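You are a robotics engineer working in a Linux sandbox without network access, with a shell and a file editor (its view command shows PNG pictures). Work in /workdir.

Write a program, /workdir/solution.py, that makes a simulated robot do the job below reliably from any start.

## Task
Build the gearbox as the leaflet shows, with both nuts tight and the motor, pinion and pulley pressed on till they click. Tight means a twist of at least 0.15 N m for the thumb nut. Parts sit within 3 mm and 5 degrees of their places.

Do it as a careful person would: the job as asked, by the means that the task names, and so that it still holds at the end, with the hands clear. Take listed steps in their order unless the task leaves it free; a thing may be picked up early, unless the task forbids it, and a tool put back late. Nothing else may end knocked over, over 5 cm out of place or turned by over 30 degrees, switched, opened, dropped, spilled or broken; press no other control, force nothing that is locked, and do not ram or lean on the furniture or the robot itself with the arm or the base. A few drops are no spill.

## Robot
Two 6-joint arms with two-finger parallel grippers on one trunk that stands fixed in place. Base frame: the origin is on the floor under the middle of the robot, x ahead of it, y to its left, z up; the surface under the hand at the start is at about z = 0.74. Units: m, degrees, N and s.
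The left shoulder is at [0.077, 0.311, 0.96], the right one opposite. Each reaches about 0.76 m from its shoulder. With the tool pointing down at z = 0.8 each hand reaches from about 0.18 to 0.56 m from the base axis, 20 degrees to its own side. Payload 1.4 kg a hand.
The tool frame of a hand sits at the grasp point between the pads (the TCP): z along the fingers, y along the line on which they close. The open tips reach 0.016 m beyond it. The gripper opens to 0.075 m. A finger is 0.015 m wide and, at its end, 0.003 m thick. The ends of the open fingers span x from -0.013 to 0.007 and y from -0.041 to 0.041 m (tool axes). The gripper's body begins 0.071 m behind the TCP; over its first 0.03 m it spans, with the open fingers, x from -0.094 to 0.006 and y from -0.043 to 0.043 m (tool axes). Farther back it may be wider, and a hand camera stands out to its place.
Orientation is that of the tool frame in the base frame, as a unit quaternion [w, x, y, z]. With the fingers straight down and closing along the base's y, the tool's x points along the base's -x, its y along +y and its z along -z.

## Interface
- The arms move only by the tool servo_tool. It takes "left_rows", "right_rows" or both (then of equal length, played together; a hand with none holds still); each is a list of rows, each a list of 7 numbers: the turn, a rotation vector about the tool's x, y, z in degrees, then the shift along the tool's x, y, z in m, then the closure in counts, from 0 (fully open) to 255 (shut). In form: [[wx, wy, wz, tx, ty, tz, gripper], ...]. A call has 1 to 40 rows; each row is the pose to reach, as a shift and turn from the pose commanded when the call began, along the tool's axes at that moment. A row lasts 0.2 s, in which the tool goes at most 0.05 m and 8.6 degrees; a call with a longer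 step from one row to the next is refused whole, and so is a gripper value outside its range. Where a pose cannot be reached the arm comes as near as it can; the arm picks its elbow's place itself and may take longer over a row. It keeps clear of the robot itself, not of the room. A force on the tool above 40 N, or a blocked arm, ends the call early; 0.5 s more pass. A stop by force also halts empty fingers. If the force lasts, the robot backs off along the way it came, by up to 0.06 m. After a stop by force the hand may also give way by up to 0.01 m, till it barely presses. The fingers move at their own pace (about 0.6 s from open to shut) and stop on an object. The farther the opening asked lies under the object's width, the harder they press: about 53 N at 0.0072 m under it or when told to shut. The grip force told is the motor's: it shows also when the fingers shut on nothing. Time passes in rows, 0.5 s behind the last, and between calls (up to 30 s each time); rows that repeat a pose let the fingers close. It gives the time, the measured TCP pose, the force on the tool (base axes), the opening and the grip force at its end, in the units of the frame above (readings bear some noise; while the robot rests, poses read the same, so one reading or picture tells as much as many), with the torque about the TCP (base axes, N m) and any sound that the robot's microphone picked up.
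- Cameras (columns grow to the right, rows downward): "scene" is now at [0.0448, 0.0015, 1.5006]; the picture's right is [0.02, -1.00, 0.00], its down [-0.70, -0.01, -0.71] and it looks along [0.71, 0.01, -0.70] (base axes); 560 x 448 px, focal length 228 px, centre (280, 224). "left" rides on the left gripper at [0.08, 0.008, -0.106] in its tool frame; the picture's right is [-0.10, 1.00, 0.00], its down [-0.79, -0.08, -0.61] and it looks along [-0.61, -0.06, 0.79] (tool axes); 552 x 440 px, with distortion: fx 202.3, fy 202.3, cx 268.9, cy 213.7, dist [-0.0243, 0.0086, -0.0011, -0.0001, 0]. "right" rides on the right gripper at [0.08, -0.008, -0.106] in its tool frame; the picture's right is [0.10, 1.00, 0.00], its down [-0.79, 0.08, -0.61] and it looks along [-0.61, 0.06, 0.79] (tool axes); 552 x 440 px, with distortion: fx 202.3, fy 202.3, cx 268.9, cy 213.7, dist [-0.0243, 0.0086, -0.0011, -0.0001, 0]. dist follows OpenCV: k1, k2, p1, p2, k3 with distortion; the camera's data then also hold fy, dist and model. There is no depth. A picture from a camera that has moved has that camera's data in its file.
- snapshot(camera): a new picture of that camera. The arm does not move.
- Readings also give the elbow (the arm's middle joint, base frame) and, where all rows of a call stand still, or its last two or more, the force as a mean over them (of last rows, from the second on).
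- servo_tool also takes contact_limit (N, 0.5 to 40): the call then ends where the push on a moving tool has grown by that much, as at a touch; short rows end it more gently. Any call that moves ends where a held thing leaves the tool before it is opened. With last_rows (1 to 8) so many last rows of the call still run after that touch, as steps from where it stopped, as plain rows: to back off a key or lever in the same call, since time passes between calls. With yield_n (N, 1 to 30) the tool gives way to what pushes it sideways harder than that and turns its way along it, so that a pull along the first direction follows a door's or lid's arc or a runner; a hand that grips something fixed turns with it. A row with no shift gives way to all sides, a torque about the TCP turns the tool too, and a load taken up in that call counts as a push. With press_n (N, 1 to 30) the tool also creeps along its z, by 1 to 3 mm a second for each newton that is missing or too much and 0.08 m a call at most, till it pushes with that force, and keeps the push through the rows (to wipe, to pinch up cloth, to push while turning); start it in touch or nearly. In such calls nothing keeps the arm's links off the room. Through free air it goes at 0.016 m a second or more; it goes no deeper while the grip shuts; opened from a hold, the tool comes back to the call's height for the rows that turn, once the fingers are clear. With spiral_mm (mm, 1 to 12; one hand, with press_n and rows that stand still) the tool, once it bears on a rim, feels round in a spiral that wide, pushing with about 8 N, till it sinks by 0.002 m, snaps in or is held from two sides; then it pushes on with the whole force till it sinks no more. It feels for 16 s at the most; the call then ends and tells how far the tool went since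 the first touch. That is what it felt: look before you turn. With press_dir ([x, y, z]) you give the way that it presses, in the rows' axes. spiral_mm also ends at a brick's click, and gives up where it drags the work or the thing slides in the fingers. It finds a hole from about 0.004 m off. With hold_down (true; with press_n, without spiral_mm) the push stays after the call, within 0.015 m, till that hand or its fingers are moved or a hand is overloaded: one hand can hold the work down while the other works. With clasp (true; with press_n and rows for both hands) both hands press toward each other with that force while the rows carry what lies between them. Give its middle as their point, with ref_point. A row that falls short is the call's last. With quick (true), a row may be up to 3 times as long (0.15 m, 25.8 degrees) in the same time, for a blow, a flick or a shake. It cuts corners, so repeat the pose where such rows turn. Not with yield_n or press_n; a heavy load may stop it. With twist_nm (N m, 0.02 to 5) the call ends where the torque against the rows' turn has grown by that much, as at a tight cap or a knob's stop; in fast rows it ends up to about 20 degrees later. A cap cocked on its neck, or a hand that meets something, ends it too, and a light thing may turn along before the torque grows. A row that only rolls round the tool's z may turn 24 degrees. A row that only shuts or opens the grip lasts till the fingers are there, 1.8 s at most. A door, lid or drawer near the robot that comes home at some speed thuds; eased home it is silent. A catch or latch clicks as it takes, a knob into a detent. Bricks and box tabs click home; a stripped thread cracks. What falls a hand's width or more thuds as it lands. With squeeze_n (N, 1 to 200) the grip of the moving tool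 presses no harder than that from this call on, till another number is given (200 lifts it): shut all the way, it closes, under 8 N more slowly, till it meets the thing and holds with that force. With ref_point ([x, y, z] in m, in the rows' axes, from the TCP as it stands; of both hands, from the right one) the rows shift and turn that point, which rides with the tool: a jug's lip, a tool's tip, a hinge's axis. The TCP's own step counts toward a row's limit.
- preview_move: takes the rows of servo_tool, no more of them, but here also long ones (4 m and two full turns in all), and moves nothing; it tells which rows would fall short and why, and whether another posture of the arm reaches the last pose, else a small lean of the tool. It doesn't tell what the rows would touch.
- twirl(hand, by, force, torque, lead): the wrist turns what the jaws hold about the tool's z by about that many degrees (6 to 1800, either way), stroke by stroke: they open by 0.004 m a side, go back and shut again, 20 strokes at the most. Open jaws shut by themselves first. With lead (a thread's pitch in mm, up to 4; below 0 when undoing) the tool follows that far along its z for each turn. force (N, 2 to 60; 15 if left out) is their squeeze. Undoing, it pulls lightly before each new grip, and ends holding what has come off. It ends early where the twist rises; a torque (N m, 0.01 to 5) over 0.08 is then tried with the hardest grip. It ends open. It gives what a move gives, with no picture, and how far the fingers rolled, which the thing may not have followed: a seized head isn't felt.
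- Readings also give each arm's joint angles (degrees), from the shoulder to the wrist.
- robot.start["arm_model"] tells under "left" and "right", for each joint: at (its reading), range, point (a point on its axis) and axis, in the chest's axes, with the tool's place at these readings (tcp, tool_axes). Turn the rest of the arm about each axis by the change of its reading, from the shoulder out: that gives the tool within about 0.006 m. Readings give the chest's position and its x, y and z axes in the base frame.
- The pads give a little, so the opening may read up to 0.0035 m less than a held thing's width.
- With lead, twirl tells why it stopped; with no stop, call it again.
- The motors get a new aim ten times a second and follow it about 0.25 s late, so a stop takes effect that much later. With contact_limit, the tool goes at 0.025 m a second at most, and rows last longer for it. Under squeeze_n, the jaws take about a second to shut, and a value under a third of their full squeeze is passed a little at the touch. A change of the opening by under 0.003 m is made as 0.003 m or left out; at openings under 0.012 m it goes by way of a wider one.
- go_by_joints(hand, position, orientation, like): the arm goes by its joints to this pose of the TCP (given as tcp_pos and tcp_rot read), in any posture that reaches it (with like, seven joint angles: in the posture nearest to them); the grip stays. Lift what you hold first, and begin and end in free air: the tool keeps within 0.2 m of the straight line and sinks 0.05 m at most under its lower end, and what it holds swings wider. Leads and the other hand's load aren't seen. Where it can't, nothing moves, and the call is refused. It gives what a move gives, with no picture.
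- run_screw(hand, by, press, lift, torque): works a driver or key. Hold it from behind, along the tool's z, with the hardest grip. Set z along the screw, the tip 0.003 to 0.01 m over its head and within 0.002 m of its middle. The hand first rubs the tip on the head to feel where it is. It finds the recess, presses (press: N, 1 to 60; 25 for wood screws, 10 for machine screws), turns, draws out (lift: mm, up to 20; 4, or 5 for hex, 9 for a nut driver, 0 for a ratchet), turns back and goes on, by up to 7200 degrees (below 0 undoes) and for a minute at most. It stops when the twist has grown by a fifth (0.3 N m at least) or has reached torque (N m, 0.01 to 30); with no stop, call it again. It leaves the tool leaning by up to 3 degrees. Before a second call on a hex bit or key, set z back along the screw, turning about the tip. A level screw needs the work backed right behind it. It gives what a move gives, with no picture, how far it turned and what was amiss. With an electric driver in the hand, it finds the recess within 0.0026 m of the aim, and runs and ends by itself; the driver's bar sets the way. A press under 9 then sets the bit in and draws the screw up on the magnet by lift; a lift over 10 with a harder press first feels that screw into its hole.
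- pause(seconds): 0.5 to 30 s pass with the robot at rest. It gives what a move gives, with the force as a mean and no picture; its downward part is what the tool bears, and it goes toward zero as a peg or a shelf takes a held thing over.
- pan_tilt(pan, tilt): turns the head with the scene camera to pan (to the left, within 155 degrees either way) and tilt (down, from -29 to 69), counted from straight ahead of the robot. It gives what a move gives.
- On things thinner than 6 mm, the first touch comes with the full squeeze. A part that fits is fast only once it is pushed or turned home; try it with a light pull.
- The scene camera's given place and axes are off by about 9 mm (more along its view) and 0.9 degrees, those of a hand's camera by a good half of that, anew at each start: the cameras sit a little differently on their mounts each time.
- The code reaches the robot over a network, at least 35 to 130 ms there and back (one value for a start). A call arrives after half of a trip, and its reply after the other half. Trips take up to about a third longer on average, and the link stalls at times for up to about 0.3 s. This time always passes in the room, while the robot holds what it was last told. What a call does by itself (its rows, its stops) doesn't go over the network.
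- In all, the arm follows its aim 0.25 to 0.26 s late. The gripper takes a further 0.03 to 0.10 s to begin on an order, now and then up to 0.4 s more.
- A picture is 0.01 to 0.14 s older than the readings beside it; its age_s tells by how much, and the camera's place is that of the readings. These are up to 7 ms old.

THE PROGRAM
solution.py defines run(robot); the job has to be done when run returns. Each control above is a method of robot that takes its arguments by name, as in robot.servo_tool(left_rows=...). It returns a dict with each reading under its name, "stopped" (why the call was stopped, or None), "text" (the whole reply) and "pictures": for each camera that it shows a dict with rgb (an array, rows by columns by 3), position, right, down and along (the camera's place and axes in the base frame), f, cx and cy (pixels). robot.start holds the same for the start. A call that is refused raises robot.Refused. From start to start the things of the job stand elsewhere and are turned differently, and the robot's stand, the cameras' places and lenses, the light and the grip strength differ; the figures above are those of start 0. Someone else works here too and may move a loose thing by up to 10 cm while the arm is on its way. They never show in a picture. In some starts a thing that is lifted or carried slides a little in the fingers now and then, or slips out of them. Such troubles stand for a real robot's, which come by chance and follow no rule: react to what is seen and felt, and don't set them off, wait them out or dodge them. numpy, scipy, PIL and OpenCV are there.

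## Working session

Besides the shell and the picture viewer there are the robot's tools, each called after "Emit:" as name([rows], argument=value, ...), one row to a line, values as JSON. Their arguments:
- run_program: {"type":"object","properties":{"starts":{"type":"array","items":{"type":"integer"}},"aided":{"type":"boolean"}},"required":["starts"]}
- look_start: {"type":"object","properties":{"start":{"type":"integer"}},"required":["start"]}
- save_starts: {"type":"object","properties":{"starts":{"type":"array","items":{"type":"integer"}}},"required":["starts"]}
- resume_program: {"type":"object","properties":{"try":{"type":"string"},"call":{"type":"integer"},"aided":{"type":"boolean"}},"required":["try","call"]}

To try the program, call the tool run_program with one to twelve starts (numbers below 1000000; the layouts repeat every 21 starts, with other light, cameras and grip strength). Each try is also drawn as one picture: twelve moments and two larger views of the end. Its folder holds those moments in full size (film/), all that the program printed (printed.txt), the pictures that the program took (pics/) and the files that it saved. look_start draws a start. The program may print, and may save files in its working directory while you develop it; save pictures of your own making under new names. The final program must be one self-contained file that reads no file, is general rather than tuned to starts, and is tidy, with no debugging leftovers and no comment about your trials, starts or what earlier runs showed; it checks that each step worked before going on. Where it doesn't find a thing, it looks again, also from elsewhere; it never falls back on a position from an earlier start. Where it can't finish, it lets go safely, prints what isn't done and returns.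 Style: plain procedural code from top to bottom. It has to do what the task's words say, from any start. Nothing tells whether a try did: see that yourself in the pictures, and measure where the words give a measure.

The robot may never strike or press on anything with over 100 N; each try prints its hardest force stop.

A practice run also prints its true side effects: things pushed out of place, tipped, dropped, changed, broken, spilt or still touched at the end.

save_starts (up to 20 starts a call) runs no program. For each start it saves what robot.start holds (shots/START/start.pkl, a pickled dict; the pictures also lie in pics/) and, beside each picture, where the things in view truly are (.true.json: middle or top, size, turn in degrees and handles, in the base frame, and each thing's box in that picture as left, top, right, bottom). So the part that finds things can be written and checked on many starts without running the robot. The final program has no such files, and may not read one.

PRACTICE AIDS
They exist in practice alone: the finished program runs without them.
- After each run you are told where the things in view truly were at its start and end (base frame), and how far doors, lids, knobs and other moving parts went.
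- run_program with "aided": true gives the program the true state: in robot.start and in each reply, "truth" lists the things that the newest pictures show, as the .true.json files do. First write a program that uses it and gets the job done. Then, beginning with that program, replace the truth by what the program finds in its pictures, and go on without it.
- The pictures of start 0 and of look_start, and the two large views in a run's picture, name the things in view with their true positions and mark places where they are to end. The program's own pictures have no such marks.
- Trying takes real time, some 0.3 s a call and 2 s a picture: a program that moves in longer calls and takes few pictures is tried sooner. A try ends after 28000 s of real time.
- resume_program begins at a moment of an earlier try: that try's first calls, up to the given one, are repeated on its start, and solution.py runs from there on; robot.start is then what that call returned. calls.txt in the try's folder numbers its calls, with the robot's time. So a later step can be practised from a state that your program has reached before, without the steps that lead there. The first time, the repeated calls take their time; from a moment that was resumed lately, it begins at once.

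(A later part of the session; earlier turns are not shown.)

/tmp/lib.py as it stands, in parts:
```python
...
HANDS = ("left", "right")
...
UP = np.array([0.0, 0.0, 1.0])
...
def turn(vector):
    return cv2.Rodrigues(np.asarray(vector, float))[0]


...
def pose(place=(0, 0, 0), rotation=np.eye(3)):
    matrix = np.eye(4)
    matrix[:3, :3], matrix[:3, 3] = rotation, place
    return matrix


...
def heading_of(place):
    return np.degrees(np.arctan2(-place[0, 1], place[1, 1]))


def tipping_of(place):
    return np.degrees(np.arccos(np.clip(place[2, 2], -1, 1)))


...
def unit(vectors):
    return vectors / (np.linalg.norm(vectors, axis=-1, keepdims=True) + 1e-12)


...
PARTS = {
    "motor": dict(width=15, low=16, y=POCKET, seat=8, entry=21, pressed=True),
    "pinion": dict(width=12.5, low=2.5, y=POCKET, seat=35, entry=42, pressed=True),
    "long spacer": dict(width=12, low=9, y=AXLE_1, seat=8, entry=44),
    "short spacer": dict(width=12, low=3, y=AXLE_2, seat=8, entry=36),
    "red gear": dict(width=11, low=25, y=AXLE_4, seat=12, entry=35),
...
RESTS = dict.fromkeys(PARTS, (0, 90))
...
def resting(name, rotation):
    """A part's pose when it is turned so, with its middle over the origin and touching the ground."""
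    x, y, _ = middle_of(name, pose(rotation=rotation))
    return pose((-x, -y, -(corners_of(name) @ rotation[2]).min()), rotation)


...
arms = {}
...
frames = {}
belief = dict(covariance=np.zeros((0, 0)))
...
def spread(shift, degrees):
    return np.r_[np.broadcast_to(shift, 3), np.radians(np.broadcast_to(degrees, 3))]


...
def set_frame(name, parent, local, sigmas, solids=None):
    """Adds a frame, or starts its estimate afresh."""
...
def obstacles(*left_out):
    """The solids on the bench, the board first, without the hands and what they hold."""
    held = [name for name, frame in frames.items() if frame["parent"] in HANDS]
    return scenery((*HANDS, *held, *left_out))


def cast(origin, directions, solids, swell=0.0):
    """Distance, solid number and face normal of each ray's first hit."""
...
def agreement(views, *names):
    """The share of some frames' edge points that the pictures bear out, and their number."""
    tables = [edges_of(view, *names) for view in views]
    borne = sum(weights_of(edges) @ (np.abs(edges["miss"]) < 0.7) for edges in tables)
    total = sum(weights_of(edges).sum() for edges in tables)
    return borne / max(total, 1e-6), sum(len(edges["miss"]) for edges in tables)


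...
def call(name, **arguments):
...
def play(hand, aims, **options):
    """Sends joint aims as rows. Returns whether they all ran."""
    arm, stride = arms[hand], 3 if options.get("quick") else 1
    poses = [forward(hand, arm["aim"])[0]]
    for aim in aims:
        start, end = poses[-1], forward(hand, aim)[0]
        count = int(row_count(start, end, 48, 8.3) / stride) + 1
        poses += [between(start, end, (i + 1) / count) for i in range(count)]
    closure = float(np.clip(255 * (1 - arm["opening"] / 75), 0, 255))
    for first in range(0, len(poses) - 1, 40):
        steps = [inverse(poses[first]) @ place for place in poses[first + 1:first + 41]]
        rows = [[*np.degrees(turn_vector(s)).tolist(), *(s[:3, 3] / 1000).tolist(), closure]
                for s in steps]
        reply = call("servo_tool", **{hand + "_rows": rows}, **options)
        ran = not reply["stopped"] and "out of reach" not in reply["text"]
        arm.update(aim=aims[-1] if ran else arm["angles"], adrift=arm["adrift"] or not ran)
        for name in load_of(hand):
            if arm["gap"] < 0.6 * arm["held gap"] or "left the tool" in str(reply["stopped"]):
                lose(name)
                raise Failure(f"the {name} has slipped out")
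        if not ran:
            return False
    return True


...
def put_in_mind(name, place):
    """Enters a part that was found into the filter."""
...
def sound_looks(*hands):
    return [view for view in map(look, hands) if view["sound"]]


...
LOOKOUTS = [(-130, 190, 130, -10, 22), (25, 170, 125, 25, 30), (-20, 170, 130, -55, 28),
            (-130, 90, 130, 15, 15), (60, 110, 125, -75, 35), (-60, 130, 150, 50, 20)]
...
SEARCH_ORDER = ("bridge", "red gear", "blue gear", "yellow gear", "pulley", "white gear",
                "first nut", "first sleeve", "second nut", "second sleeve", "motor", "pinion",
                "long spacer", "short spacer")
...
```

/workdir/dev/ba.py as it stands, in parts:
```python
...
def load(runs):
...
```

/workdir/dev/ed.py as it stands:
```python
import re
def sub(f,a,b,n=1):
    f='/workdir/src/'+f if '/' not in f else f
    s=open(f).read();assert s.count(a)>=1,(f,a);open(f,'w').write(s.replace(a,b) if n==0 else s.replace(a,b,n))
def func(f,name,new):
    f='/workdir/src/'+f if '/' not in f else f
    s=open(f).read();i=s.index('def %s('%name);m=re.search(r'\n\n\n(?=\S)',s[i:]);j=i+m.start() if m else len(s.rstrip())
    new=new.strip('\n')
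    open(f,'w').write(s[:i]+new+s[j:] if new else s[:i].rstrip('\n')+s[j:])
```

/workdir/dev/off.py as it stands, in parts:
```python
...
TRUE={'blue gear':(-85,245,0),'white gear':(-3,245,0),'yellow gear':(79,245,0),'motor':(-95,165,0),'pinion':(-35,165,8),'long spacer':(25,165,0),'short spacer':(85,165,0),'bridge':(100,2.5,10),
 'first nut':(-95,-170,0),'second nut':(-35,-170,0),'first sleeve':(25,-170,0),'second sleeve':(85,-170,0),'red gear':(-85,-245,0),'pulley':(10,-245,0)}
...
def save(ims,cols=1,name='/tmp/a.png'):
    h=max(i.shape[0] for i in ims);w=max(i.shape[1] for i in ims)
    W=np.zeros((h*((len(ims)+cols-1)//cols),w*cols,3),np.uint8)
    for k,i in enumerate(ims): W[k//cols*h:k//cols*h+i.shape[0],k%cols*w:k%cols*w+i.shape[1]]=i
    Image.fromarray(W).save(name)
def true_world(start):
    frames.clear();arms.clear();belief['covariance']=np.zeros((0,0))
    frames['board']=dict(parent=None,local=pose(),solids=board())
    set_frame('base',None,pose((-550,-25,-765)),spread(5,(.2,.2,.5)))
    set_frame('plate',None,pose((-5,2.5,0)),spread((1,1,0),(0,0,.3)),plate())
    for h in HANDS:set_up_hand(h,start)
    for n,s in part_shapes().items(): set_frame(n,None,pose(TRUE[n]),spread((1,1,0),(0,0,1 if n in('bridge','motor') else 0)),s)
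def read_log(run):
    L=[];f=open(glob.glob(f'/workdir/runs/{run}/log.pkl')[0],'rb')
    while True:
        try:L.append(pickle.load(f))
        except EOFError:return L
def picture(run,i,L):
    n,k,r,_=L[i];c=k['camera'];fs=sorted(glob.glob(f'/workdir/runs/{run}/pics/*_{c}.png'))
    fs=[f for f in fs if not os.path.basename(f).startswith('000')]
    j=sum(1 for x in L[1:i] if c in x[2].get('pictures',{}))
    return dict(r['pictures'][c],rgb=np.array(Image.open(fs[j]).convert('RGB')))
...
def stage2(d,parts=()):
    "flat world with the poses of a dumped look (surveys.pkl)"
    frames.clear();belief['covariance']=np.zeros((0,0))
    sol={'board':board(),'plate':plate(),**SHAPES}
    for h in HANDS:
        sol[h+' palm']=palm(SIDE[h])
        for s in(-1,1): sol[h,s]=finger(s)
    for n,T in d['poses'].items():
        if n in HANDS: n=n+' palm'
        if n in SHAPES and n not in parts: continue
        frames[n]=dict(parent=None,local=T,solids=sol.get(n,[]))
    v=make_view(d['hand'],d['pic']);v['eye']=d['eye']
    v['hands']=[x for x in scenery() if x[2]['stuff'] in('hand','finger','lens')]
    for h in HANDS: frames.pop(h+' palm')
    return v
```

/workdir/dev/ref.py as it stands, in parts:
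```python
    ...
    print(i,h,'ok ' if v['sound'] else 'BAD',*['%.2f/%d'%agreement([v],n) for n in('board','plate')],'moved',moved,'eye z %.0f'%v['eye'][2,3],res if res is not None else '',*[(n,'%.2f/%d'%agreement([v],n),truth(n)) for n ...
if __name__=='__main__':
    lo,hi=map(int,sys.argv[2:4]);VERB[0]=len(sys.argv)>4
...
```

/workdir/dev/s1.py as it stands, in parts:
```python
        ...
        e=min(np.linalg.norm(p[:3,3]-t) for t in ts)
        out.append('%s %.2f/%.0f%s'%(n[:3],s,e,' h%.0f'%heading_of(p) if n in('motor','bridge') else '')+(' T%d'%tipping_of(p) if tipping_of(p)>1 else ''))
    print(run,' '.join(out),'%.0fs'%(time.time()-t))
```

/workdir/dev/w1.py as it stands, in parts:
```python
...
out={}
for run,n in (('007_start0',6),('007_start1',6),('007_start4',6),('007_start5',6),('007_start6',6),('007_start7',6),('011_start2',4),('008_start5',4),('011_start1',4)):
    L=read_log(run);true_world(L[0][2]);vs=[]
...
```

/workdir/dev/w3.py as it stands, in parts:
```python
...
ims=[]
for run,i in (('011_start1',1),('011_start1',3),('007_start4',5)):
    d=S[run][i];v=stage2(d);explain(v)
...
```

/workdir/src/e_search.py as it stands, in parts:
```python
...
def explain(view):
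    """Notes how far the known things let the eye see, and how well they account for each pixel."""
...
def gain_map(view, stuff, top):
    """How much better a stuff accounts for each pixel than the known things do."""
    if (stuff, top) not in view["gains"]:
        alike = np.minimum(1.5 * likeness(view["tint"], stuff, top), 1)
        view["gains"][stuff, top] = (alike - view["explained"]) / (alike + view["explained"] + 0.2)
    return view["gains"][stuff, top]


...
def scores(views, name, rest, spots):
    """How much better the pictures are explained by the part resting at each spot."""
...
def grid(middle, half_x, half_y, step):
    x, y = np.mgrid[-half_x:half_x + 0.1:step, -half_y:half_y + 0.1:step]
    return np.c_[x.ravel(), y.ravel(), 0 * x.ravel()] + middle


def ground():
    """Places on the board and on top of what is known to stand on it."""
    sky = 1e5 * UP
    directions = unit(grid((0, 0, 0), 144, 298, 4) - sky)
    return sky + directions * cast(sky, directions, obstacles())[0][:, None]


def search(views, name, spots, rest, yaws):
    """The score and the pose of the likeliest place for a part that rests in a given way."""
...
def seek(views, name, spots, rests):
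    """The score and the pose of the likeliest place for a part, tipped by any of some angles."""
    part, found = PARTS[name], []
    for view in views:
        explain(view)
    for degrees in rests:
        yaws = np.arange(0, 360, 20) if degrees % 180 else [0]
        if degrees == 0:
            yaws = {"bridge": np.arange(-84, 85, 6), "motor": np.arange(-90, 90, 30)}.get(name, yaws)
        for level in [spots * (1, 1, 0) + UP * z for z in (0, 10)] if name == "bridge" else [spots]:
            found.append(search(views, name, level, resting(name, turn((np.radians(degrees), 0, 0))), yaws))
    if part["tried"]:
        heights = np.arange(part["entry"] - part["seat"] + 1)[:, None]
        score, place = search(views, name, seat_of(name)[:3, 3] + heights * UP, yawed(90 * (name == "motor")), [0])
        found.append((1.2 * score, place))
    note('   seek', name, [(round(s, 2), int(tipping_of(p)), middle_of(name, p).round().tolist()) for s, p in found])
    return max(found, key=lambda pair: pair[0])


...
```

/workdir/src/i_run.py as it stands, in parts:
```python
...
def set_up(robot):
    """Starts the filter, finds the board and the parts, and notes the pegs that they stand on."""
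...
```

```bash
cd /workdir/dev; cat > s2.py <<'EOF'
from off import *
S=pickle.load(open('surveys.pkl','rb'))
ims=[]
for run in ('011_start2','008_start5','007_start4'):
    ds=S[run]
    print(run,[(d['hand'],d['eye'][:3,3].round().tolist()) for d in ds])
    views=[stage2(d) for d in ds[:4]]
    for n in PARTS:
        set_frame(n,None,pose(),spread(0,0));PARTS[n]['tried']=False
    s,p=seek(views,'bridge',ground(),(0,));print(s,p[:3,3])
    for z in (0,10):
        sp=np.array([(100+(10-z)*1.2,y,z) for y in range(-30,35,5)])
        print(z,scores(views,'bridge',pose(),sp))
    if run=='011_start2':
        g=lambda a:np.repeat((np.clip(a,0,1)*255).astype(np.uint8)[...,None],3,2)
        for v,d in zip(views,ds):
            ims+=[d['pic']['rgb'][::-1,::-1][120:],g(gain_map(v,'metal',1)/2+.5)[::-1,::-1][120:]]
save(ims,2)
EOF
OMP_NUM_THREADS=1 python3 s2.py; grep -n "def seek" -A32 src_012/e_search.py; grep -n "def scores" -A22 src_012/e_search.py
```

```text
011_start2 [('left', [-224.0, 222.0, 184.0]), ('left', [-168.0, 179.0, 179.0]), ('right', [-207.0, -249.0, 190.0]), ('right', [-174.0, -192.0, 181.0])]
0.3515936097758253 [119.  -1.   0.]
0 [0.16 0.19 0.19 0.22 0.23 0.24 0.25 0.25 0.27 0.24 0.23 0.22 0.2 ]
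10 [0.2  0.23 0.25 0.27 0.3  0.32 0.33 0.34 0.32 0.3  0.28 0.26 0.24]
008_start5 [('left', [-226.0, 230.0, 180.0]), ('left', [-173.0, 185.0, 179.0]), ('right', [-207.0, -253.0, 190.0]), ('right', [-171.0, -189.0, 183.0])]
0.34462705417327755 [119.  12.   0.]
0 [0.16 0.19 0.2  0.22 0.23 0.25 0.24 0.25 0.25 0.23 0.22 0.21 0.2 ]
10 [0.2  0.24 0.24 0.27 0.28 0.31 0.33 0.34 0.31 0.29 0.28 0.26 0.24]
007_start4 [('left', [-241.0, 205.0, 173.0]), ('left', [-118.0, 274.0, 149.0]), ('left', [-140.0, 228.0, 142.0]), ('right', [-220.0, -210.0, 170.0]), ('right', [-112.0, -260.0, 154.0]), ('right', [-126.0, -231.0, 141.0])]
0.29863691299587736 [119.  -4.   0.]
0 [0.16 0.17 0.17 0.18 0.18 0.17 0.17 0.15 0.15 0.13 0.12 0.1  0.1 ]
10 [0.25 0.24 0.26 0.26 0.28 0.28 0.27 0.29 0.25 0.25 0.22 0.21 0.2 ]
77:def scores(views, name, rest, spots):
78-    """How much better the pictures are explained by the part resting at each spot."""
79-    gain, shows = np.zeros((2, len(spots)))
80-    for view in views:
81-        sights = spots - view["eye"][:3, 3]
82-        near = np.minimum(220 / np.linalg.norm(sights, axis=1), 1) ** 2
83-        kinds, kind = np.unique((unit(sights) * 3).round(), axis=0, return_inverse=True)
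84-        for own in (kind == number for number in range(len(kinds))):
85-            local, faces = skin(name, rest, unit(sights[own].mean(0)))
86-            row, column, shown = pixels_of(view, spots[own, None] + local)
87-            better = [gain_map(view, *face)[row[:, i], column[:, i]] for i, face in enumerate(faces)]
88-            gain[own] += near[own] * (np.transpose(better) * shown).mean(1)
89-            shows[own] += near[own] * shown.mean(1)
90-    return gain / (shows + 0.2)
91-
92-
93-def grid(middle, half_x, half_y, step):
94-    x, y = np.mgrid[-half_x:half_x + 0.1:step, -half_y:half_y + 0.1:step]
95-    return np.c_[x.ravel(), y.ravel(), 0 * x.ravel()] + middle
96-
97-
98-def ground():
99-    """Places on the board and on the plate."""
```

```bash
cd /workdir/dev; ls ../runs | tr '\n' ' '; cat rec.py | head -50; grep -n "LOOKOUTS =" -A2 src_012/*.py; head -30 ../runs/012_start0/dev.txt | cut -c1-150
```

```text
002_start1 003_start1 004_start1 005_start1 006_start1 006_start2 006_start3 007_start0 007_start1 007_start4 007_start5 007_start6 007_start7 008_start1 008_start5 009_start1 010_start1 011_start1 011_start2 012_start0 012_start1 012_start10 012_start11 012_start2 012_start3 012_start4 012_start5 012_start6 012_start7 012_start8 012_start9 # rec.py RUN : replays a run's own solution.py on its log and records the filter's top-level events
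import sys,glob,pickle,os,copy,numpy as np
from PIL import Image
d=glob.glob(f'/workdir/runs/{sys.argv[1]}')[0]
L=[];f=open(d+'/log.pkl','rb')
while True:
    try:L.append(pickle.load(f))
    except EOFError:break
os.makedirs('/tmp/rp'+sys.argv[1],exist_ok=True);os.chdir('/tmp/rp'+sys.argv[1])
G={'__name__':'x'};exec(compile(open(d+'/solution.py').read(),'sol','exec'),G)
files={c:sorted(glob.glob(f'{d}/pics/*_{c}.png'),key=lambda f:int(os.path.basename(f).split('_')[0]))[1:] for c in('left','right','scene')}
EV=[];depth=[0];PIC={}
class R:
    class Refused(Exception):pass
    start=L[0][2];i=0
    def __getattr__(s,n):
        def f(**k):
            R.i+=1;m,kk,r,_=L[R.i];assert m==n,(R.i,m,n)
            r=dict(r);r.pop('wall',0)
            for c in list(r.get('pictures',{})):
                PIC[R.i]=files[c].pop(0);r['pictures']=dict(r['pictures']);r['pictures'][c]=dict(r['pictures'][c],rgb=np.array(Image.open(PIC[R.i]).convert('RGB')))
            if n!='snapshot' and not depth[0]: EV.append(('reply',R.i,()))
            return r
        return f
def wrap(n):
    g=G[n]
    def w(*a):
        if not depth[0]: EV.append((n,R.i,copy.deepcopy(a[:4] if n=='set_frame' else a if n!='set_up' else ())+((len(a)>4,) if n=='set_frame' else ())))
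        depth[0]+=1
        try: return g(*a)
        finally:
            depth[0]-=1
            if n=='set_up': EV.append(('state',R.i,copy.deepcopy((G['frames'],G['belief'],G['arms']))))
    G[n]=w
for n in('set_up','look','confirm','set_frame','take_hold','attach','doubt','lose','constrain'): wrap(n)
try:G['run'](R())
except BaseException as e:print(repr(e))
pickle.dump((EV,PIC),open(d+'/events.pkl','wb'));print(sys.argv[1],len(EV),R.i,len(L))
src_012/g_skills.py:134:LOOKOUTS = [(-130, 190, 130, -10, 22), (25, 170, 125, 25, 30), (-20, 170, 130, -55, 28),
src_012/g_skills.py-135-            (-130, 90, 130, 15, 15)]
src_012/g_skills.py-136-
[1 0 0] start 0
[15 18 44]    look failed right 0 [0.45 0.41] [209. 107.]
[15 18 55] search bridge [102.   2.  10.] -0.0 0.42476050496730916
[15 18 56] search red gear [ -84. -242.    0.] -0.0 0.6443339017138904
[15 18 57] search blue gear [-85. 245.   0.] -0.0 0.6542539246992679
[15 18 58] search yellow gear [ 79. 246.   0.] -0.0 0.6184971290227641
[15 18 60] search pulley [   9. -243.    0.] -0.0 0.5419169014245063
[15 18 61] search white gear [ -2. 246.   0.] -0.0 0.5880391357661409
[15 18 62] search first nut [ -36. -169.    0.] -0.0 0.5763326192186374
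[15 18 63] search first sleeve [  25. -169.    0.] -0.0 0.5014930684747327
[15 18 64] search second nut [ -96. -169.    0.] -0.0 0.5179583715856712
[15 18 65] search second sleeve [  86. -169.    0.] -0.0 0.3922973750358438
[15 18 67] search motor [-94. 165.   0.] -22.500000000000004 0.3075034966681709
[15 18 68] search pinion [-34. 165.   8.] -0.0 0.4828014772191236
[15 18 70] search long spacer [ 25. 165.   0.] -0.0 0.5824967977526364
[15 18 70] search short spacer [ 85. 165.   0.] -0.0 0.39873002092707854
[15 18 77] ===== first sleeve right 48 39.99999999999999 30
[16 34 105]    watch (array([-30.46, 235.16, 104.44]), np.float64(5.0))
[21 39 121]    settle [0.8  0.54 0.34]
[21 39 121] pick [  24.89 -169.19    0.  ] off [-0.8  -0.54 -0.34]
[22 41 129] gap 13.2 52.7
[24 46 153]    watch (array([-30.46, 235.16, 104.44]), np.float64(5.0))
[26 46 157]    held [1, 1] [ 1.45 -7.07 61.71] tilt [0.45 0.97] yaw 30.5 in hand [22.85 -0.11 33.54] 48.2 err [-0.5   0.43  0.71] tilt 1 yaw -100.0
[26 46 157]    settle [-1.8   6.49 -1.85]
[27 49 163]    settle [-0.46  0.62  1.62]
[28 50 171]    down [ 1.15 -0.36 55.5 ] F [-0.4, 0.4, 2.1] M [-0.08, 0.12, -0.01] lead [-0.12  0.83  0.69 -0.69 -0.31 -0.37] gap 13.0 53.3
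[29 53 202]    wiggle [-1.49 -1.14 46.72] F [-0.3, -1.1, 0.3] M [0.07, -0.07, 0.01] lead [-0.03  1.05  0.12  3.87 -0.35 -0.02] gap 13.0 53.3
[30 57 223]    seat [-1.42  0.64 -0.25] F [2.1, 2.3, 3.6] M [-0.1, 0.15, 0.02] lead [-0.04  1.23  0.91  2.14 -0.14  0.02] gap 13.0 52.8
[33 58 238]    held [1, 1] [-0.13 -0.09  0.3 ] tilt [-0.18  0.21] yaw 30.2 in hand [22.82 -0.12 33.53] 48.1 err [-0.32  0.12  0.3 ] tilt 0 yaw -100.0
[37 62 251] LEFT first sleeve [1, 1] [ 0.   -0.08  0.19] [-0.3   0.26] clicks 0 err [-0.27  0.12  0.19] tilt 0 yaw -100.0
```

```bash
cd /workdir/dev; cat > s3.py <<'EOF'
# survey test on the first pictures of run 012
import os;os.environ['SRC']='a-i'
from off import *
import off
def surveyed(run):
    L=read_log(run)
    class R:
        class Refused(Exception):pass
        start=L[0][2];i=0
        def __getattr__(s,n):
            def f(**k):
                if n=='pause': return L[R.i][2]
                if n=='snapshot':
                    j=R.i
                    while j+1<len(L) and L[j+1][0] in('snapshot','pause'): j+=1
                    while L[j][0]!='snapshot': j-=1
                    return dict(L[j][2],pictures={k['camera']:picture(run,j,L)})
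                R.i+=1
                while L[R.i][0]!=n: R.i+=1
                return L[R.i][2]
            return f
    frames.clear();arms.clear();belief['covariance']=np.zeros((0,0))
    set_up(R());views=[]
    for lookout in LOOKOUTS[:2]:
        for h in HANDS:
            call('servo_tool');views+=sound_looks(h)
    return views
if __name__=='__main__':
  for k in eval(sys.argv[1]):
    run='012_start%d'%k;views=surveyed(run);out=[];t=time.time()
    for n in SEARCH_ORDER:
        s,p=seek(views,n,ground(),(0,) if len(sys.argv)<3 else RESTS[n]);put_in_mind(n,p)
        ts=[TRUE[m] for m in TRUE if m==n or ('nut' in n and 'nut' in m) or ('sleeve' in n and 'sleeve' in m)]
        e=min(np.linalg.norm(p[:3,3]-t) for t in ts)
        out.append('%s %.2f/%.0f%s'%(n[:3],s,e,' h%.0f'%heading_of(p) if n in('motor','bridge') else '')+(' T%d'%tipping_of(p) if tipping_of(p)>1 else ''))
    print(k,len(views),' '.join(out),'%.0fs'%(time.time()-t))
EOF
(OMP_NUM_THREADS=1 python3 s3.py "range(0,6)" > /tmp/s3a.txt 2>&1 &); OMP_NUM_THREADS=1 python3 s3.py "range(6,12)" > /tmp/s3b.txt 2>&1; sleep 5; cat /tmp/s3a.txt /tmp/s3b.txt
```

```text
0 4 bri 0.39/21 h-2 red 0.63/3 blu 0.66/0 yel 0.62/1 pul 0.51/6 whi 0.59/1 fir 0.54/3 fir 0.45/2 sec 0.52/1 sec 0.39/2 mot 0.31/1 h68 pin 0.52/1 lon 0.58/0 sho 0.40/0 7s
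1 4 bri 0.43/17 h-0 red 0.65/2 blu 0.68/0 yel 0.64/1 pul 0.59/0 whi 0.60/1 fir 0.53/0 fir 0.55/1 sec 0.55/0 sec 0.43/1 mot 0.29/2 h82 pin 0.54/1 lon 0.48/0 sho 0.40/1 7s
2 4 bri 0.42/17 h-0 red 0.66/0 blu 0.64/1 yel 0.63/2 pul 0.59/0 whi 0.60/1 fir 0.58/1 fir 0.53/1 sec 0.50/1 sec 0.42/1 mot 0.26/3 h-15 pin 0.51/0 lon 0.55/0 sho 0.41/0 7s
3 4 bri 0.28/32 h-0 red 0.65/1 blu 0.65/0 yel 0.62/1 pul 0.58/1 whi 0.56/1 fir 0.56/1 fir 0.53/0 sec 0.49/1 sec 0.41/1 mot 0.28/320 h-90 pin 0.45/1 lon 0.55/0 sho 0.33/1 7s
4 4 bri 0.35/20 h-0 red 0.67/0 blu 0.64/1 yel 0.64/0 pul 0.59/1 whi 0.58/0 fir 0.55/1 fir 0.59/0 sec 0.53/1 sec 0.47/1 mot 0.30/3 h-15 pin 0.52/1 lon 0.58/0 sho 0.38/3 7s
5 4 bri 0.43/17 h-0 red 0.66/1 blu 0.64/0 yel 0.67/1 pul 0.58/1 whi 0.60/1 fir 0.59/2 fir 0.54/0 sec 0.52/2 sec 0.46/1 mot 0.25/2 h68 pin 0.50/1 lon 0.56/0 sho 0.35/2 7s
6 4 bri 0.41/18 h-0 red 0.67/0 blu 0.65/0 yel 0.65/0 pul 0.60/0 whi 0.61/1 fir 0.56/1 fir 0.59/0 sec 0.53/1 sec 0.50/0 mot 0.22/3 h-53 pin 0.59/1 lon 0.59/0 sho 0.40/1 7s
7 4 bri 0.41/2 h-0 red 0.64/1 blu 0.65/1 yel 0.66/1 pul 0.58/0 whi 0.60/0 fir 0.58/1 fir 0.54/0 sec 0.54/1 sec 0.43/4 mot 0.25/2 h-23 pin 0.57/1 lon 0.57/0 sho 0.38/1 7s
8 4 bri 0.40/17 h-0 red 0.66/1 blu 0.63/1 yel 0.62/1 pul 0.56/0 whi 0.55/1 fir 0.60/1 fir 0.56/1 sec 0.52/1 sec 0.43/0 mot 0.27/1 h-23 pin 0.47/1 lon 0.58/0 sho 0.36/1 7s
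9 4 bri 0.30/27 h-0 red 0.66/0 blu 0.69/1 yel 0.62/1 pul 0.60/1 whi 0.55/1 fir 0.59/1 fir 0.55/0 sec 0.51/2 sec 0.42/1 mot 0.29/2 h-23 pin 0.41/1 lon 0.49/0 sho 0.31/2 7s
10 3 bri 0.40/2 h-0 red -0.00/59 blu 0.63/0 yel 0.60/0 pul 0.56/3 whi 0.59/1 fir 0.32/4 fir 0.54/4 sec 0.19/2 sec 0.46/4 mot 0.32/2 h-23 pin 0.47/1 lon 0.54/0 sho 0.41/3 6s
11 4 bri 0.37/21 h-0 red 0.66/1 blu 0.64/1 yel 0.66/2 pul 0.60/0 whi 0.61/1 fir 0.62/1 fir 0.57/0 sec 0.54/1 sec 0.48/1 mot 0.27/1 h-15 pin 0.54/1 lon 0.65/0 sho 0.48/1 7s
```

```bash
cd /workdir; grep -l "left the tool" runs/012_*/dev.txt | while read f; do echo $f; grep -B4 -A12 "left the tool" $f | cut -c1-220; done; grep -n "def seek" -A20 src/e_search.py | head -5; grep -n "bridge" dev/src_012/e_search.py
```

```text
runs/012_start1/dev.txt
[224 468 2521]       unseen left [('first sleeve', 0.3, 30.0)]
[224 468 2521]      open [ 0.51 -0.03 -4.25] [ 0.59 41.  ] err [-0.88  0.02 -4.25] tilt 0 yaw -125.0
[225 473 2561]      back [-26.79  -1.23   0.72] head 52.3
[226 475 2585]    shut [ 0.51 -0.03 -4.25] F [3.6, -5.3, 3.5] M [0.07, 0.1, 0.01] lead [-0.48  0.52 -0.14 -0.29  0.93  0.35] gap 21.3 25.4
[227 475 2614] STOP stopped in row 6 (left hand): the held thing left the tool; the commanded pose is now the measured one []
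[227 477 2614]    turned 18 sq 25 head 17.7 [-10.82  -2.3  -11.85] F [0.1, -0.8, 0.3] M [-0.05, -0.03, -0.05] lead [0. 0. 0. 0. 0. 0.] gap 0.0 14.1
[229 478 2637]       unseen left [('motor', 0.26, 103.0), ('first nut', 0.16, 25.0)]
[229 478 2637]      open [  0.04  -0.09 -11.2 ] [ 0.16 25.  ] err [ -1.38  -0.03 -11.2 ] tilt 0 yaw -126.0
[230 481 2657] {'go_by_joints': 4.706348748999517, 'pan_tilt': 1.9768378519984253, 'snapshot': 159.04313464600455, 'servo_tool': 2407.8558402899944}
runs/012_start5/dev.txt
[145 223 1352]    settle [ 0.22 -0.3   0.03]
[145 223 1352] pick [ 25.03 165.11   0.  ] off [-0.22  0.3  -0.03]
[146 224 1359] gap 10.200000000000001 52.6
[148 226 1379] HEARD thud
[148 226 1379] STOP stopped in row 8 (left hand): the held thing left the tool; the commanded pose is now the measured one []
[148 229 1379] FAILURE the left arm was stopped (stopped in row 8 (left hand): the held thing left the tool; the commanded pose is now the measured one)
[149 229 1380]       unseen left [('motor', 0.21, 43.0), ('pinion', 0.03, 33.0), ('long spacer', 0.0, 35.0)]
[150 229 1383]       unseen right [('motor', 0.13, 31.0), ('pinion', 0.12, 24.0)]
[150 229 1383] [{'name': 'long spacer', 'centre': [0.538, 0.143, 0.771], 'size': [0.012, 0.012, 0.019], 'yaw': -103.0, 'tilt': 90, 'foot_top_z': [0.763, 0.778]}]
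[156 238 1399]       unseen right [('motor', 0.3, 23.0), ('pinion', 0.15, 20.0)]
[158 241 1405]       unseen left [('motor', 0.32, 25.0), ('pinion', 0.23, 31.0)]
[160 244 1411] search long spacer [-14. 119.   0.] -0.0 0.4887967132088196
[160 244 1413] ===== long spacer left 36 -70.0 0
[161 252 1424]    watch (array([-12.22, -99.19,  87.18]), np.float64(5.0))
[163 255 1432]       unseen right [('motor', 0.07, 30.0), ('pinion', 0.15, 27.0), ('long spacer', 0.29, 21.0)]
[164 255 1434]       unseen left [('motor', 0.18, 17.0), ('pinion', 0.07, 15.0), ('long spacer', 0.15, 59.0)]
[164 255 1434]    refit left long spacer [ 0.2 59. ] [-0.07  0.73  0.  ]
[164 255 1434]    refit left long spacer [ 0.2 59. ] [-0.41  1.15  0.  ]
runs/012_start7/dev.txt
[70 120 437]    watch (array([ -31.75, -191.53,  105.27]), np.float64(-35.0))
[75 126 452]    settle [ 0.18  0.1  -1.1 ]
[75 126 452] pick [99.99  2.53  9.8 ] off [-0.18 -0.1   1.1 ]
[76 127 458] gap 20.9 58.2
[79 129 478] STOP stopped in row 5 (left hand): the held thing left the tool; the commanded pose is now the measured one []
[79 131 478] FAILURE the left arm was stopped (stopped in row 5 (left hand): the held thing left the tool; the commanded pose is now the measured one)
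[80 131 480]       unseen left [('bridge', 0.12, 119.0)]
[81 131 482] [{'name': 'bridge bar', 'centre': [0.611, 0.031, 0.767], 'size': [0.209, 0.022, 0.005], 'yaw': -91.0, 'tilt': 180, 'foot_top_z': [0.765, 0.77]}]
[91 147 514]    look failed right 0 [0.38 0.18] [225.  56.]
[91 147 514]    look failed right 1 [0.44 0.16] [222.  51.]
[91 147 517] search bridge [54.  8. 10.] -0.0 0.4598190922550136
[91 147 517] ===== bridge left 45 -90.0 -90
[92 156 531]    watch (array([ -31.94, -191.77,  104.97]), np.float64(-35.0))
[95 158 539]       unseen left [('bridge', 0.07, 202.0)]
[95 158 539]    refit left bridge [  0.25 201.  ] [ 6.31 -0.17 -0.08]
[95 158 540]    refit left bridge [  0.45 198.  ] [7.12 3.13 0.05]
[97 161 549]       unseen left [('bridge', 0.27, 217.0)]
[97 161 550]    refit left bridge [  0.32 221.  ] [ 0.19  2.95 -0.02]
130:def seek(views, name, spots, rests):
131-    """The score and the pose of the likeliest place for a part, tipped by any of some angles."""
132-    part, found = PARTS[name], []
133-    for view in views:
134-        explain(view)
58:    rows = 21 if name == "bridge" else 11
129:    yaws = {"bridge": np.arange(-84, 85, 6), "motor": np.arange(-90, 90, 30)}.get(name, [0])
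132:    if name == "bridge":
```

```bash
cd /workdir; cat > /tmp/e.py <<'EOF'
import sys;sys.path.insert(0,'/workdir/dev')
from ed import *
func('e_search.py','ground','''
def ground(name):
    """Places for a part on the board and on top of what is known to stand on it."""
    sky = 1e5 * UP
    directions = unit(grid((0, 0, 0), 144, 298, 4) - sky)
    spots = sky + directions * cast(sky, directions, obstacles())[0][:, None]
    if name == "bridge":
        heights = spots[:, 2].reshape(73, -1)
        spots[:, 2] = cv2.dilate(heights * (heights < 11), np.ones((7, 51))).ravel()
    return spots
''')
sub('e_search.py','''        for level in [spots * (1, 1, 0) + UP * z for z in (0, 10)] if name == "bridge" else [spots]:
            found.append(search(views, name, level, resting(name, turn((np.radians(degrees), 0, 0))), yaws))
''','''        found.append(search(views, name, spots, resting(name, turn((np.radians(degrees), 0, 0))), yaws))
''')
sub('g_skills.py','ground()','ground(name)',0)
sub('/workdir/dev/s3.py','ground()','ground(n)',0)
EOF
python3 /tmp/e.py; cd dev; (OMP_NUM_THREADS=1 python3 s3.py "range(0,6)" > /tmp/s3a.txt 2>&1 &); OMP_NUM_THREADS=1 python3 s3.py "range(6,12)" > /tmp/s3b.txt 2>&1; sleep 5; cat /tmp/s3a.txt /tmp/s3b.txt
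```

```text
0 4 bri 0.34/18 h-2 red 0.63/3 blu 0.66/0 yel 0.62/1 pul 0.51/6 whi 0.59/1 fir 0.54/3 fir 0.45/2 sec 0.52/1 sec 0.39/2 mot 0.31/1 h68 pin 0.52/1 lon 0.58/0 sho 0.40/0 6s
1 4 bri 0.42/3 h-0 red 0.65/2 blu 0.68/0 yel 0.64/1 pul 0.59/0 whi 0.60/1 fir 0.53/0 fir 0.55/1 sec 0.55/0 sec 0.43/1 mot 0.29/2 h-23 pin 0.54/1 lon 0.48/0 sho 0.40/1 9s
2 4 bri 0.40/6 h-0 red 0.66/0 blu 0.64/1 yel 0.63/2 pul 0.59/0 whi 0.60/1 fir 0.58/1 fir 0.53/1 sec 0.50/1 sec 0.42/1 mot 0.26/3 h-15 pin 0.51/0 lon 0.55/0 sho 0.41/0 10s
3 4 bri 0.23/39 h-0 red 0.65/1 blu 0.65/0 yel 0.62/1 pul 0.58/1 whi 0.56/1 fir 0.56/1 fir 0.53/0 sec 0.49/1 sec 0.41/1 mot 0.34/310 h-82 pin 0.45/1 lon 0.55/0 sho 0.33/1 9s
4 4 bri 0.33/16 h-0 red 0.67/0 blu 0.64/1 yel 0.64/0 pul 0.59/1 whi 0.58/0 fir 0.55/1 fir 0.59/0 sec 0.53/1 sec 0.47/1 mot 0.30/3 h-15 pin 0.52/1 lon 0.58/0 sho 0.38/3 10s
5 4 bri 0.41/5 h-0 red 0.66/1 blu 0.64/0 yel 0.67/1 pul 0.58/1 whi 0.60/1 fir 0.59/2 fir 0.54/0 sec 0.52/2 sec 0.46/1 mot 0.25/2 h68 pin 0.50/1 lon 0.56/0 sho 0.35/2 10s
6 4 bri 0.40/2 h-0 red 0.67/0 blu 0.65/0 yel 0.65/0 pul 0.60/0 whi 0.61/1 fir 0.56/1 fir 0.59/0 sec 0.53/1 sec 0.50/0 mot 0.22/3 h-53 pin 0.59/1 lon 0.59/0 sho 0.40/1 6s
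7 4 bri 0.41/2 h-0 red 0.64/1 blu 0.65/1 yel 0.66/1 pul 0.58/0 whi 0.60/0 fir 0.58/1 fir 0.54/0 sec 0.54/1 sec 0.43/4 mot 0.25/2 h-23 pin 0.57/1 lon 0.57/0 sho 0.38/1 10s
8 4 bri 0.37/6 h-0 red 0.66/1 blu 0.63/1 yel 0.62/1 pul 0.56/0 whi 0.55/1 fir 0.60/1 fir 0.56/1 sec 0.52/1 sec 0.43/0 mot 0.27/1 h-23 pin 0.47/1 lon 0.58/0 sho 0.36/1 9s
9 4 bri 0.29/23 h-0 red 0.66/0 blu 0.69/1 yel 0.62/1 pul 0.60/1 whi 0.55/1 fir 0.59/1 fir 0.55/0 sec 0.51/2 sec 0.42/1 mot 0.28/197 h-7 pin 0.41/1 lon 0.49/0 sho 0.31/2 9s
10 3 bri 0.40/5 h-0 red -0.00/59 blu 0.63/0 yel 0.60/0 pul 0.56/3 whi 0.59/1 fir 0.32/4 fir 0.54/4 sec 0.19/2 sec 0.46/4 mot 0.32/2 h-23 pin 0.47/1 lon 0.54/0 sho 0.41/3 7s
11 4 bri 0.34/15 h2 red 0.66/1 blu 0.64/1 yel 0.66/2 pul 0.60/0 whi 0.61/1 fir 0.62/1 fir 0.57/0 sec 0.54/1 sec 0.48/1 mot 0.25/196 h-7 pin 0.54/1 lon 0.65/0 sho 0.48/1 10s
```

```bash
cd /workdir/dev; sed -n 98,140p src_012/e_search.py; cat > s4.py <<'EOF'
from s3 import *
for k in (3,9):
    views=surveyed('012_start%d'%k)
    for v in views: explain(v)
    sp=np.array([(100,y,10) for y in range(-30,35,5)])
    print(scores(views,'bridge',pose(),sp))
    print([agreement([v],'board','plate') for v in views])
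g=lambda a:np.repeat((np.clip(a,0,1)*255).astype(np.uint8)[...,None],3,2)
ims=[]
for v in views:
    ims+=[(np.clip(v['light'],0,1)**(1/2.2)*255).astype(np.uint8)[::-1,::-1][120:],g(gain_map(v,'metal',1)/2+.5)[::-1,::-1][120:]]
save(ims,2)
EOF
python3 s4.py
```

```text
def ground():
    """Places on the board and on the plate."""
    spots = grid((0, 0, 0), 144, 300, 4)
    spots[(np.abs(spots - where("plate")[:3, 3])[:, :2] < (35, 107)).all(1), 2] = 8
    return spots


def search(views, name, spots, rest, yaws):
    """The score and the pose of the likeliest place for a part that rests in a given way."""
    corners = carried(rest, corners_of(name))
    hints = np.zeros(len(spots))
    for view in views:
        best = np.max([gain_map(view, shape["stuff"], top) for shape in SHAPES[name] for top in (0, 1)], 0)
        row, column, shown = pixels_of(view, spots + UP * (corners[:, 2].max() - 3))
        hints += shown * cv2.dilate(np.maximum(cv2.blur(best, (3, 3)), 0), np.ones((5, 5)))[row, column]
    spots = spots[np.argsort(-hints)[:max(1, min(500, (hints > 0.1).sum()))]]
    step = 4
    while step >= 1:
        table = np.array([scores(views, name, yawed(yaw) @ rest, spots) for yaw in yaws])
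        i, j = np.unravel_index(table.argmax(), table.shape)
        found = table[i, j], pose(spots[j]) @ yawed(yaws[i]) @ rest
        step /= 2
        spots = grid(spots[j], 2 * step, 2 * step, step)
        if len(yaws) > 1:
            yaws = yaws[i] + (yaws[1] - yaws[0]) / 2 * np.arange(-1, 2)
    return found


def search_upright(views, name):
    """Seeks a part on the ground, on what it is served on, and on its pin if it was there."""
    part, spots = PARTS[name], ground()
    yaws = {"bridge": np.arange(-84, 85, 6), "motor": np.arange(-90, 90, 30)}.get(name, [0])
    if name == "pinion":
        spots = np.vstack([spots, PEG])
    if name == "bridge":
        spots[:, 2] = 10
    if part.get("tried"):
        heights = np.arange(0, part["entry"] - part["seat"] + 1, 2)
        spots = np.vstack([spots, seat_of(name)[:3, 3] + heights[:, None] * UP])
    return search(views, name, spots, pose(), yaws)
[0.2  0.23 0.24 0.27 0.29 0.31 0.33 0.32 0.3  0.28 0.28 0.27 0.24]
[(np.float64(0.8223089402499867), 637), (np.float64(0.7739452274822364), 611), (np.float64(0.7459814653429625), 416), (np.float64(0.6779452890549108), 299)]
[0.19 0.22 0.23 0.25 0.28 0.29 0.32 0.31 0.29 0.26 0.25 0.24 0.22]
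[(np.float64(0.8281199797343888), 605), (np.float64(0.8089628488685093), 693), (np.float64(0.7367845724641928), 462), (np.float64(0.72593217697665), 331)]
```

```bash
cd /workdir; cat > /tmp/e.py <<'EOF'
import sys;sys.path.insert(0,'/workdir/dev')
from ed import *
sub('e_search.py','''    spots = spots[np.argsort(-hints)[:max(1, min(500, (hints > 0.1).sum()))]]
''','''    spots = spots[np.argsort(-hints)[:np.clip((hints > 0.1).sum(), 1, 2500 if name == "bridge" else 600)]]
''')
EOF
python3 /tmp/e.py; cd dev; (OMP_NUM_THREADS=1 python3 s3.py "range(0,6)" > /tmp/s3a.txt 2>&1 &); OMP_NUM_THREADS=1 python3 s3.py "range(6,12)" > /tmp/s3b.txt 2>&1; sleep 5; cat /tmp/s3a.txt /tmp/s3b.txt
```

```text
0 4 bri 0.42/1 h-2 red 0.63/3 blu 0.66/0 yel 0.62/1 pul 0.51/6 whi 0.59/1 fir 0.54/3 fir 0.45/2 sec 0.52/1 sec 0.39/2 mot 0.31/1 h68 pin 0.52/1 lon 0.58/0 sho 0.40/0 15s
1 4 bri 0.41/2 h-0 red 0.65/2 blu 0.68/0 yel 0.64/1 pul 0.59/0 whi 0.60/1 fir 0.53/0 fir 0.55/1 sec 0.55/0 sec 0.43/1 mot 0.29/2 h-23 pin 0.54/1 lon 0.48/0 sho 0.40/1 15s
2 4 bri 0.40/3 h-0 red 0.66/0 blu 0.64/1 yel 0.63/2 pul 0.59/0 whi 0.60/1 fir 0.58/1 fir 0.53/1 sec 0.50/1 sec 0.42/1 mot 0.26/3 h-15 pin 0.51/0 lon 0.55/0 sho 0.41/0 13s
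3 4 bri 0.38/2 h-0 red 0.65/1 blu 0.65/0 yel 0.62/1 pul 0.58/1 whi 0.56/1 fir 0.56/1 fir 0.53/0 sec 0.49/1 sec 0.41/1 mot 0.26/3 h68 pin 0.45/1 lon 0.55/0 sho 0.33/1 10s
4 4 bri 0.41/2 h-0 red 0.67/0 blu 0.64/1 yel 0.64/0 pul 0.59/1 whi 0.58/0 fir 0.55/1 fir 0.59/0 sec 0.53/1 sec 0.47/1 mot 0.30/3 h-15 pin 0.52/1 lon 0.58/0 sho 0.38/3 10s
5 4 bri 0.41/5 h-0 red 0.66/1 blu 0.64/0 yel 0.67/1 pul 0.58/1 whi 0.60/1 fir 0.59/2 fir 0.54/0 sec 0.52/2 sec 0.46/1 mot 0.25/2 h68 pin 0.50/1 lon 0.56/0 sho 0.35/2 10s
6 4 bri 0.40/2 h-0 red 0.67/0 blu 0.65/0 yel 0.65/0 pul 0.60/0 whi 0.61/1 fir 0.56/1 fir 0.59/0 sec 0.53/1 sec 0.50/0 mot 0.24/2 h68 pin 0.59/1 lon 0.59/0 sho 0.40/1 15s
7 4 bri 0.41/2 h-0 red 0.64/1 blu 0.65/1 yel 0.66/1 pul 0.58/0 whi 0.60/0 fir 0.58/1 fir 0.54/0 sec 0.54/1 sec 0.43/4 mot 0.25/2 h-23 pin 0.57/1 lon 0.57/0 sho 0.38/1 15s
8 4 bri 0.40/3 h-0 red 0.66/1 blu 0.63/1 yel 0.62/1 pul 0.56/0 whi 0.55/1 fir 0.60/1 fir 0.56/1 sec 0.52/1 sec 0.43/0 mot 0.27/1 h-23 pin 0.47/1 lon 0.58/0 sho 0.36/1 13s
9 4 bri 0.38/3 h-0 red 0.66/0 blu 0.69/1 yel 0.62/1 pul 0.60/1 whi 0.55/1 fir 0.59/1 fir 0.55/0 sec 0.51/2 sec 0.42/1 mot 0.29/2 h-23 pin 0.41/1 lon 0.49/0 sho 0.31/2 10s
10 3 bri 0.40/2 h-0 red -0.00/59 blu 0.63/0 yel 0.60/0 pul 0.56/3 whi 0.59/1 fir 0.32/4 fir 0.54/4 sec 0.19/2 sec 0.46/4 mot 0.32/2 h-23 pin 0.47/1 lon 0.54/0 sho 0.41/3 8s
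11 4 bri 0.42/2 h-0 red 0.66/1 blu 0.64/1 yel 0.66/2 pul 0.60/0 whi 0.61/1 fir 0.62/1 fir 0.57/0 sec 0.54/1 sec 0.48/1 mot 0.27/1 h-15 pin 0.54/1 lon 0.65/0 sho 0.48/1 10s
```

```bash
cd /workdir/dev; cat > s5.py <<'EOF'
from off import *
ims=[]
for k in (4,5,10,11):
    run='012_start%d'%k;L=read_log(run)
    idx=[i for i,x in enumerate(L[:30]) if x[0]=='snapshot' and x[1]['camera']=='left']
    print(k,idx)
    for i in (idx[1],idx[-4],idx[-3]):
        im=picture(run,i,L)['rgb'][::-1,::-1]
        ims.append(im)
save(ims,3)
EOF
python3 s5.py; grep -n -m12 "motor\|gap" ../runs/012_start4/dev.txt | cut -c1-160
```

```text
4 [8, 12, 18, 20, 25]
5 [8, 12, 16, 22, 24, 29]
10 [8, 12, 18, 20, 23, 26]
11 [8, 12, 16, 22, 24]
12:[15 19 67] search motor [-94. 165.   0.] -22.500000000000004 0.3020137827849452
16:[15 19 75] ===== motor left 26 -20.0 2.5
21:[23 44 137] gap 18.4 57.7
27:[31 57 192]    down [-0.11 -0.81 11.84] F [0.7, 0.5, 1.3] M [-0.02, 0.07, -0.04] lead [ 0.13  1.01  0.29 -0.44  0.05  0.09] gap 18.4 57.5
28:[32 60 225]    wiggle [-0.19  1.42  4.1 ] F [3.0, -1.4, 0.7] M [0.02, 0.02, 0.0] lead [ 0.01  0.62  0.25  2.05 -0.26  0.21] gap 18.4 58.2
29:[33 61 235]    seat [0.06 1.29 2.02] F [2.3, -1.0, 2.4] M [0.01, -0.02, -0.02] lead [-0.01  1.21  0.79  0.56 -0.31  0.1 ] gap 18.4 58.6
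30:[34 62 244]    press 7 [-0.63  1.14  0.73] F [-3.1, 0.5, 5.7] M [0.05, -0.05, 0.04] lead [ 0.03  2.38  1.94  1.74 -0.13  0.19] gap 18.4 57.9
31:[35 63 252]    press 11 [-1.13  1.23 -0.26] F [3.0, -1.8, 10.7] M [-0.02, 0.05, -0.05] lead [ 0.02  3.88  2.5   3.5  -0.19  0.18] gap 18.4 58.5
33:[36 64 261]    press 15 [-2.99  1.42 -2.35] F [-2.5, 1.6, 13.9] M [-0.04, -0.06, -0.05] lead [-0.04  5.08  3.46  4.66 -0.26  0.1 ] gap 18.4 58.4
35:[43 70 301] LEFT motor [1, 1] [-0.03  0.33  0.22] [ 0.15 -0.24] clicks 1 err [-0.2  -0.77  0.22] tilt 0 yaw -90.0
40:[50 83 337] gap 9.799999999999999 57.8
46:[58 96 392]    down [-0.35 -0.37  4.44] F [0.2, 0.9, 2.8] M [0.02, 0.06, 0.0] lead [ 0.11  0.94  0.5  -0.61 -0.05  0.14] gap 9.8 57.9
```

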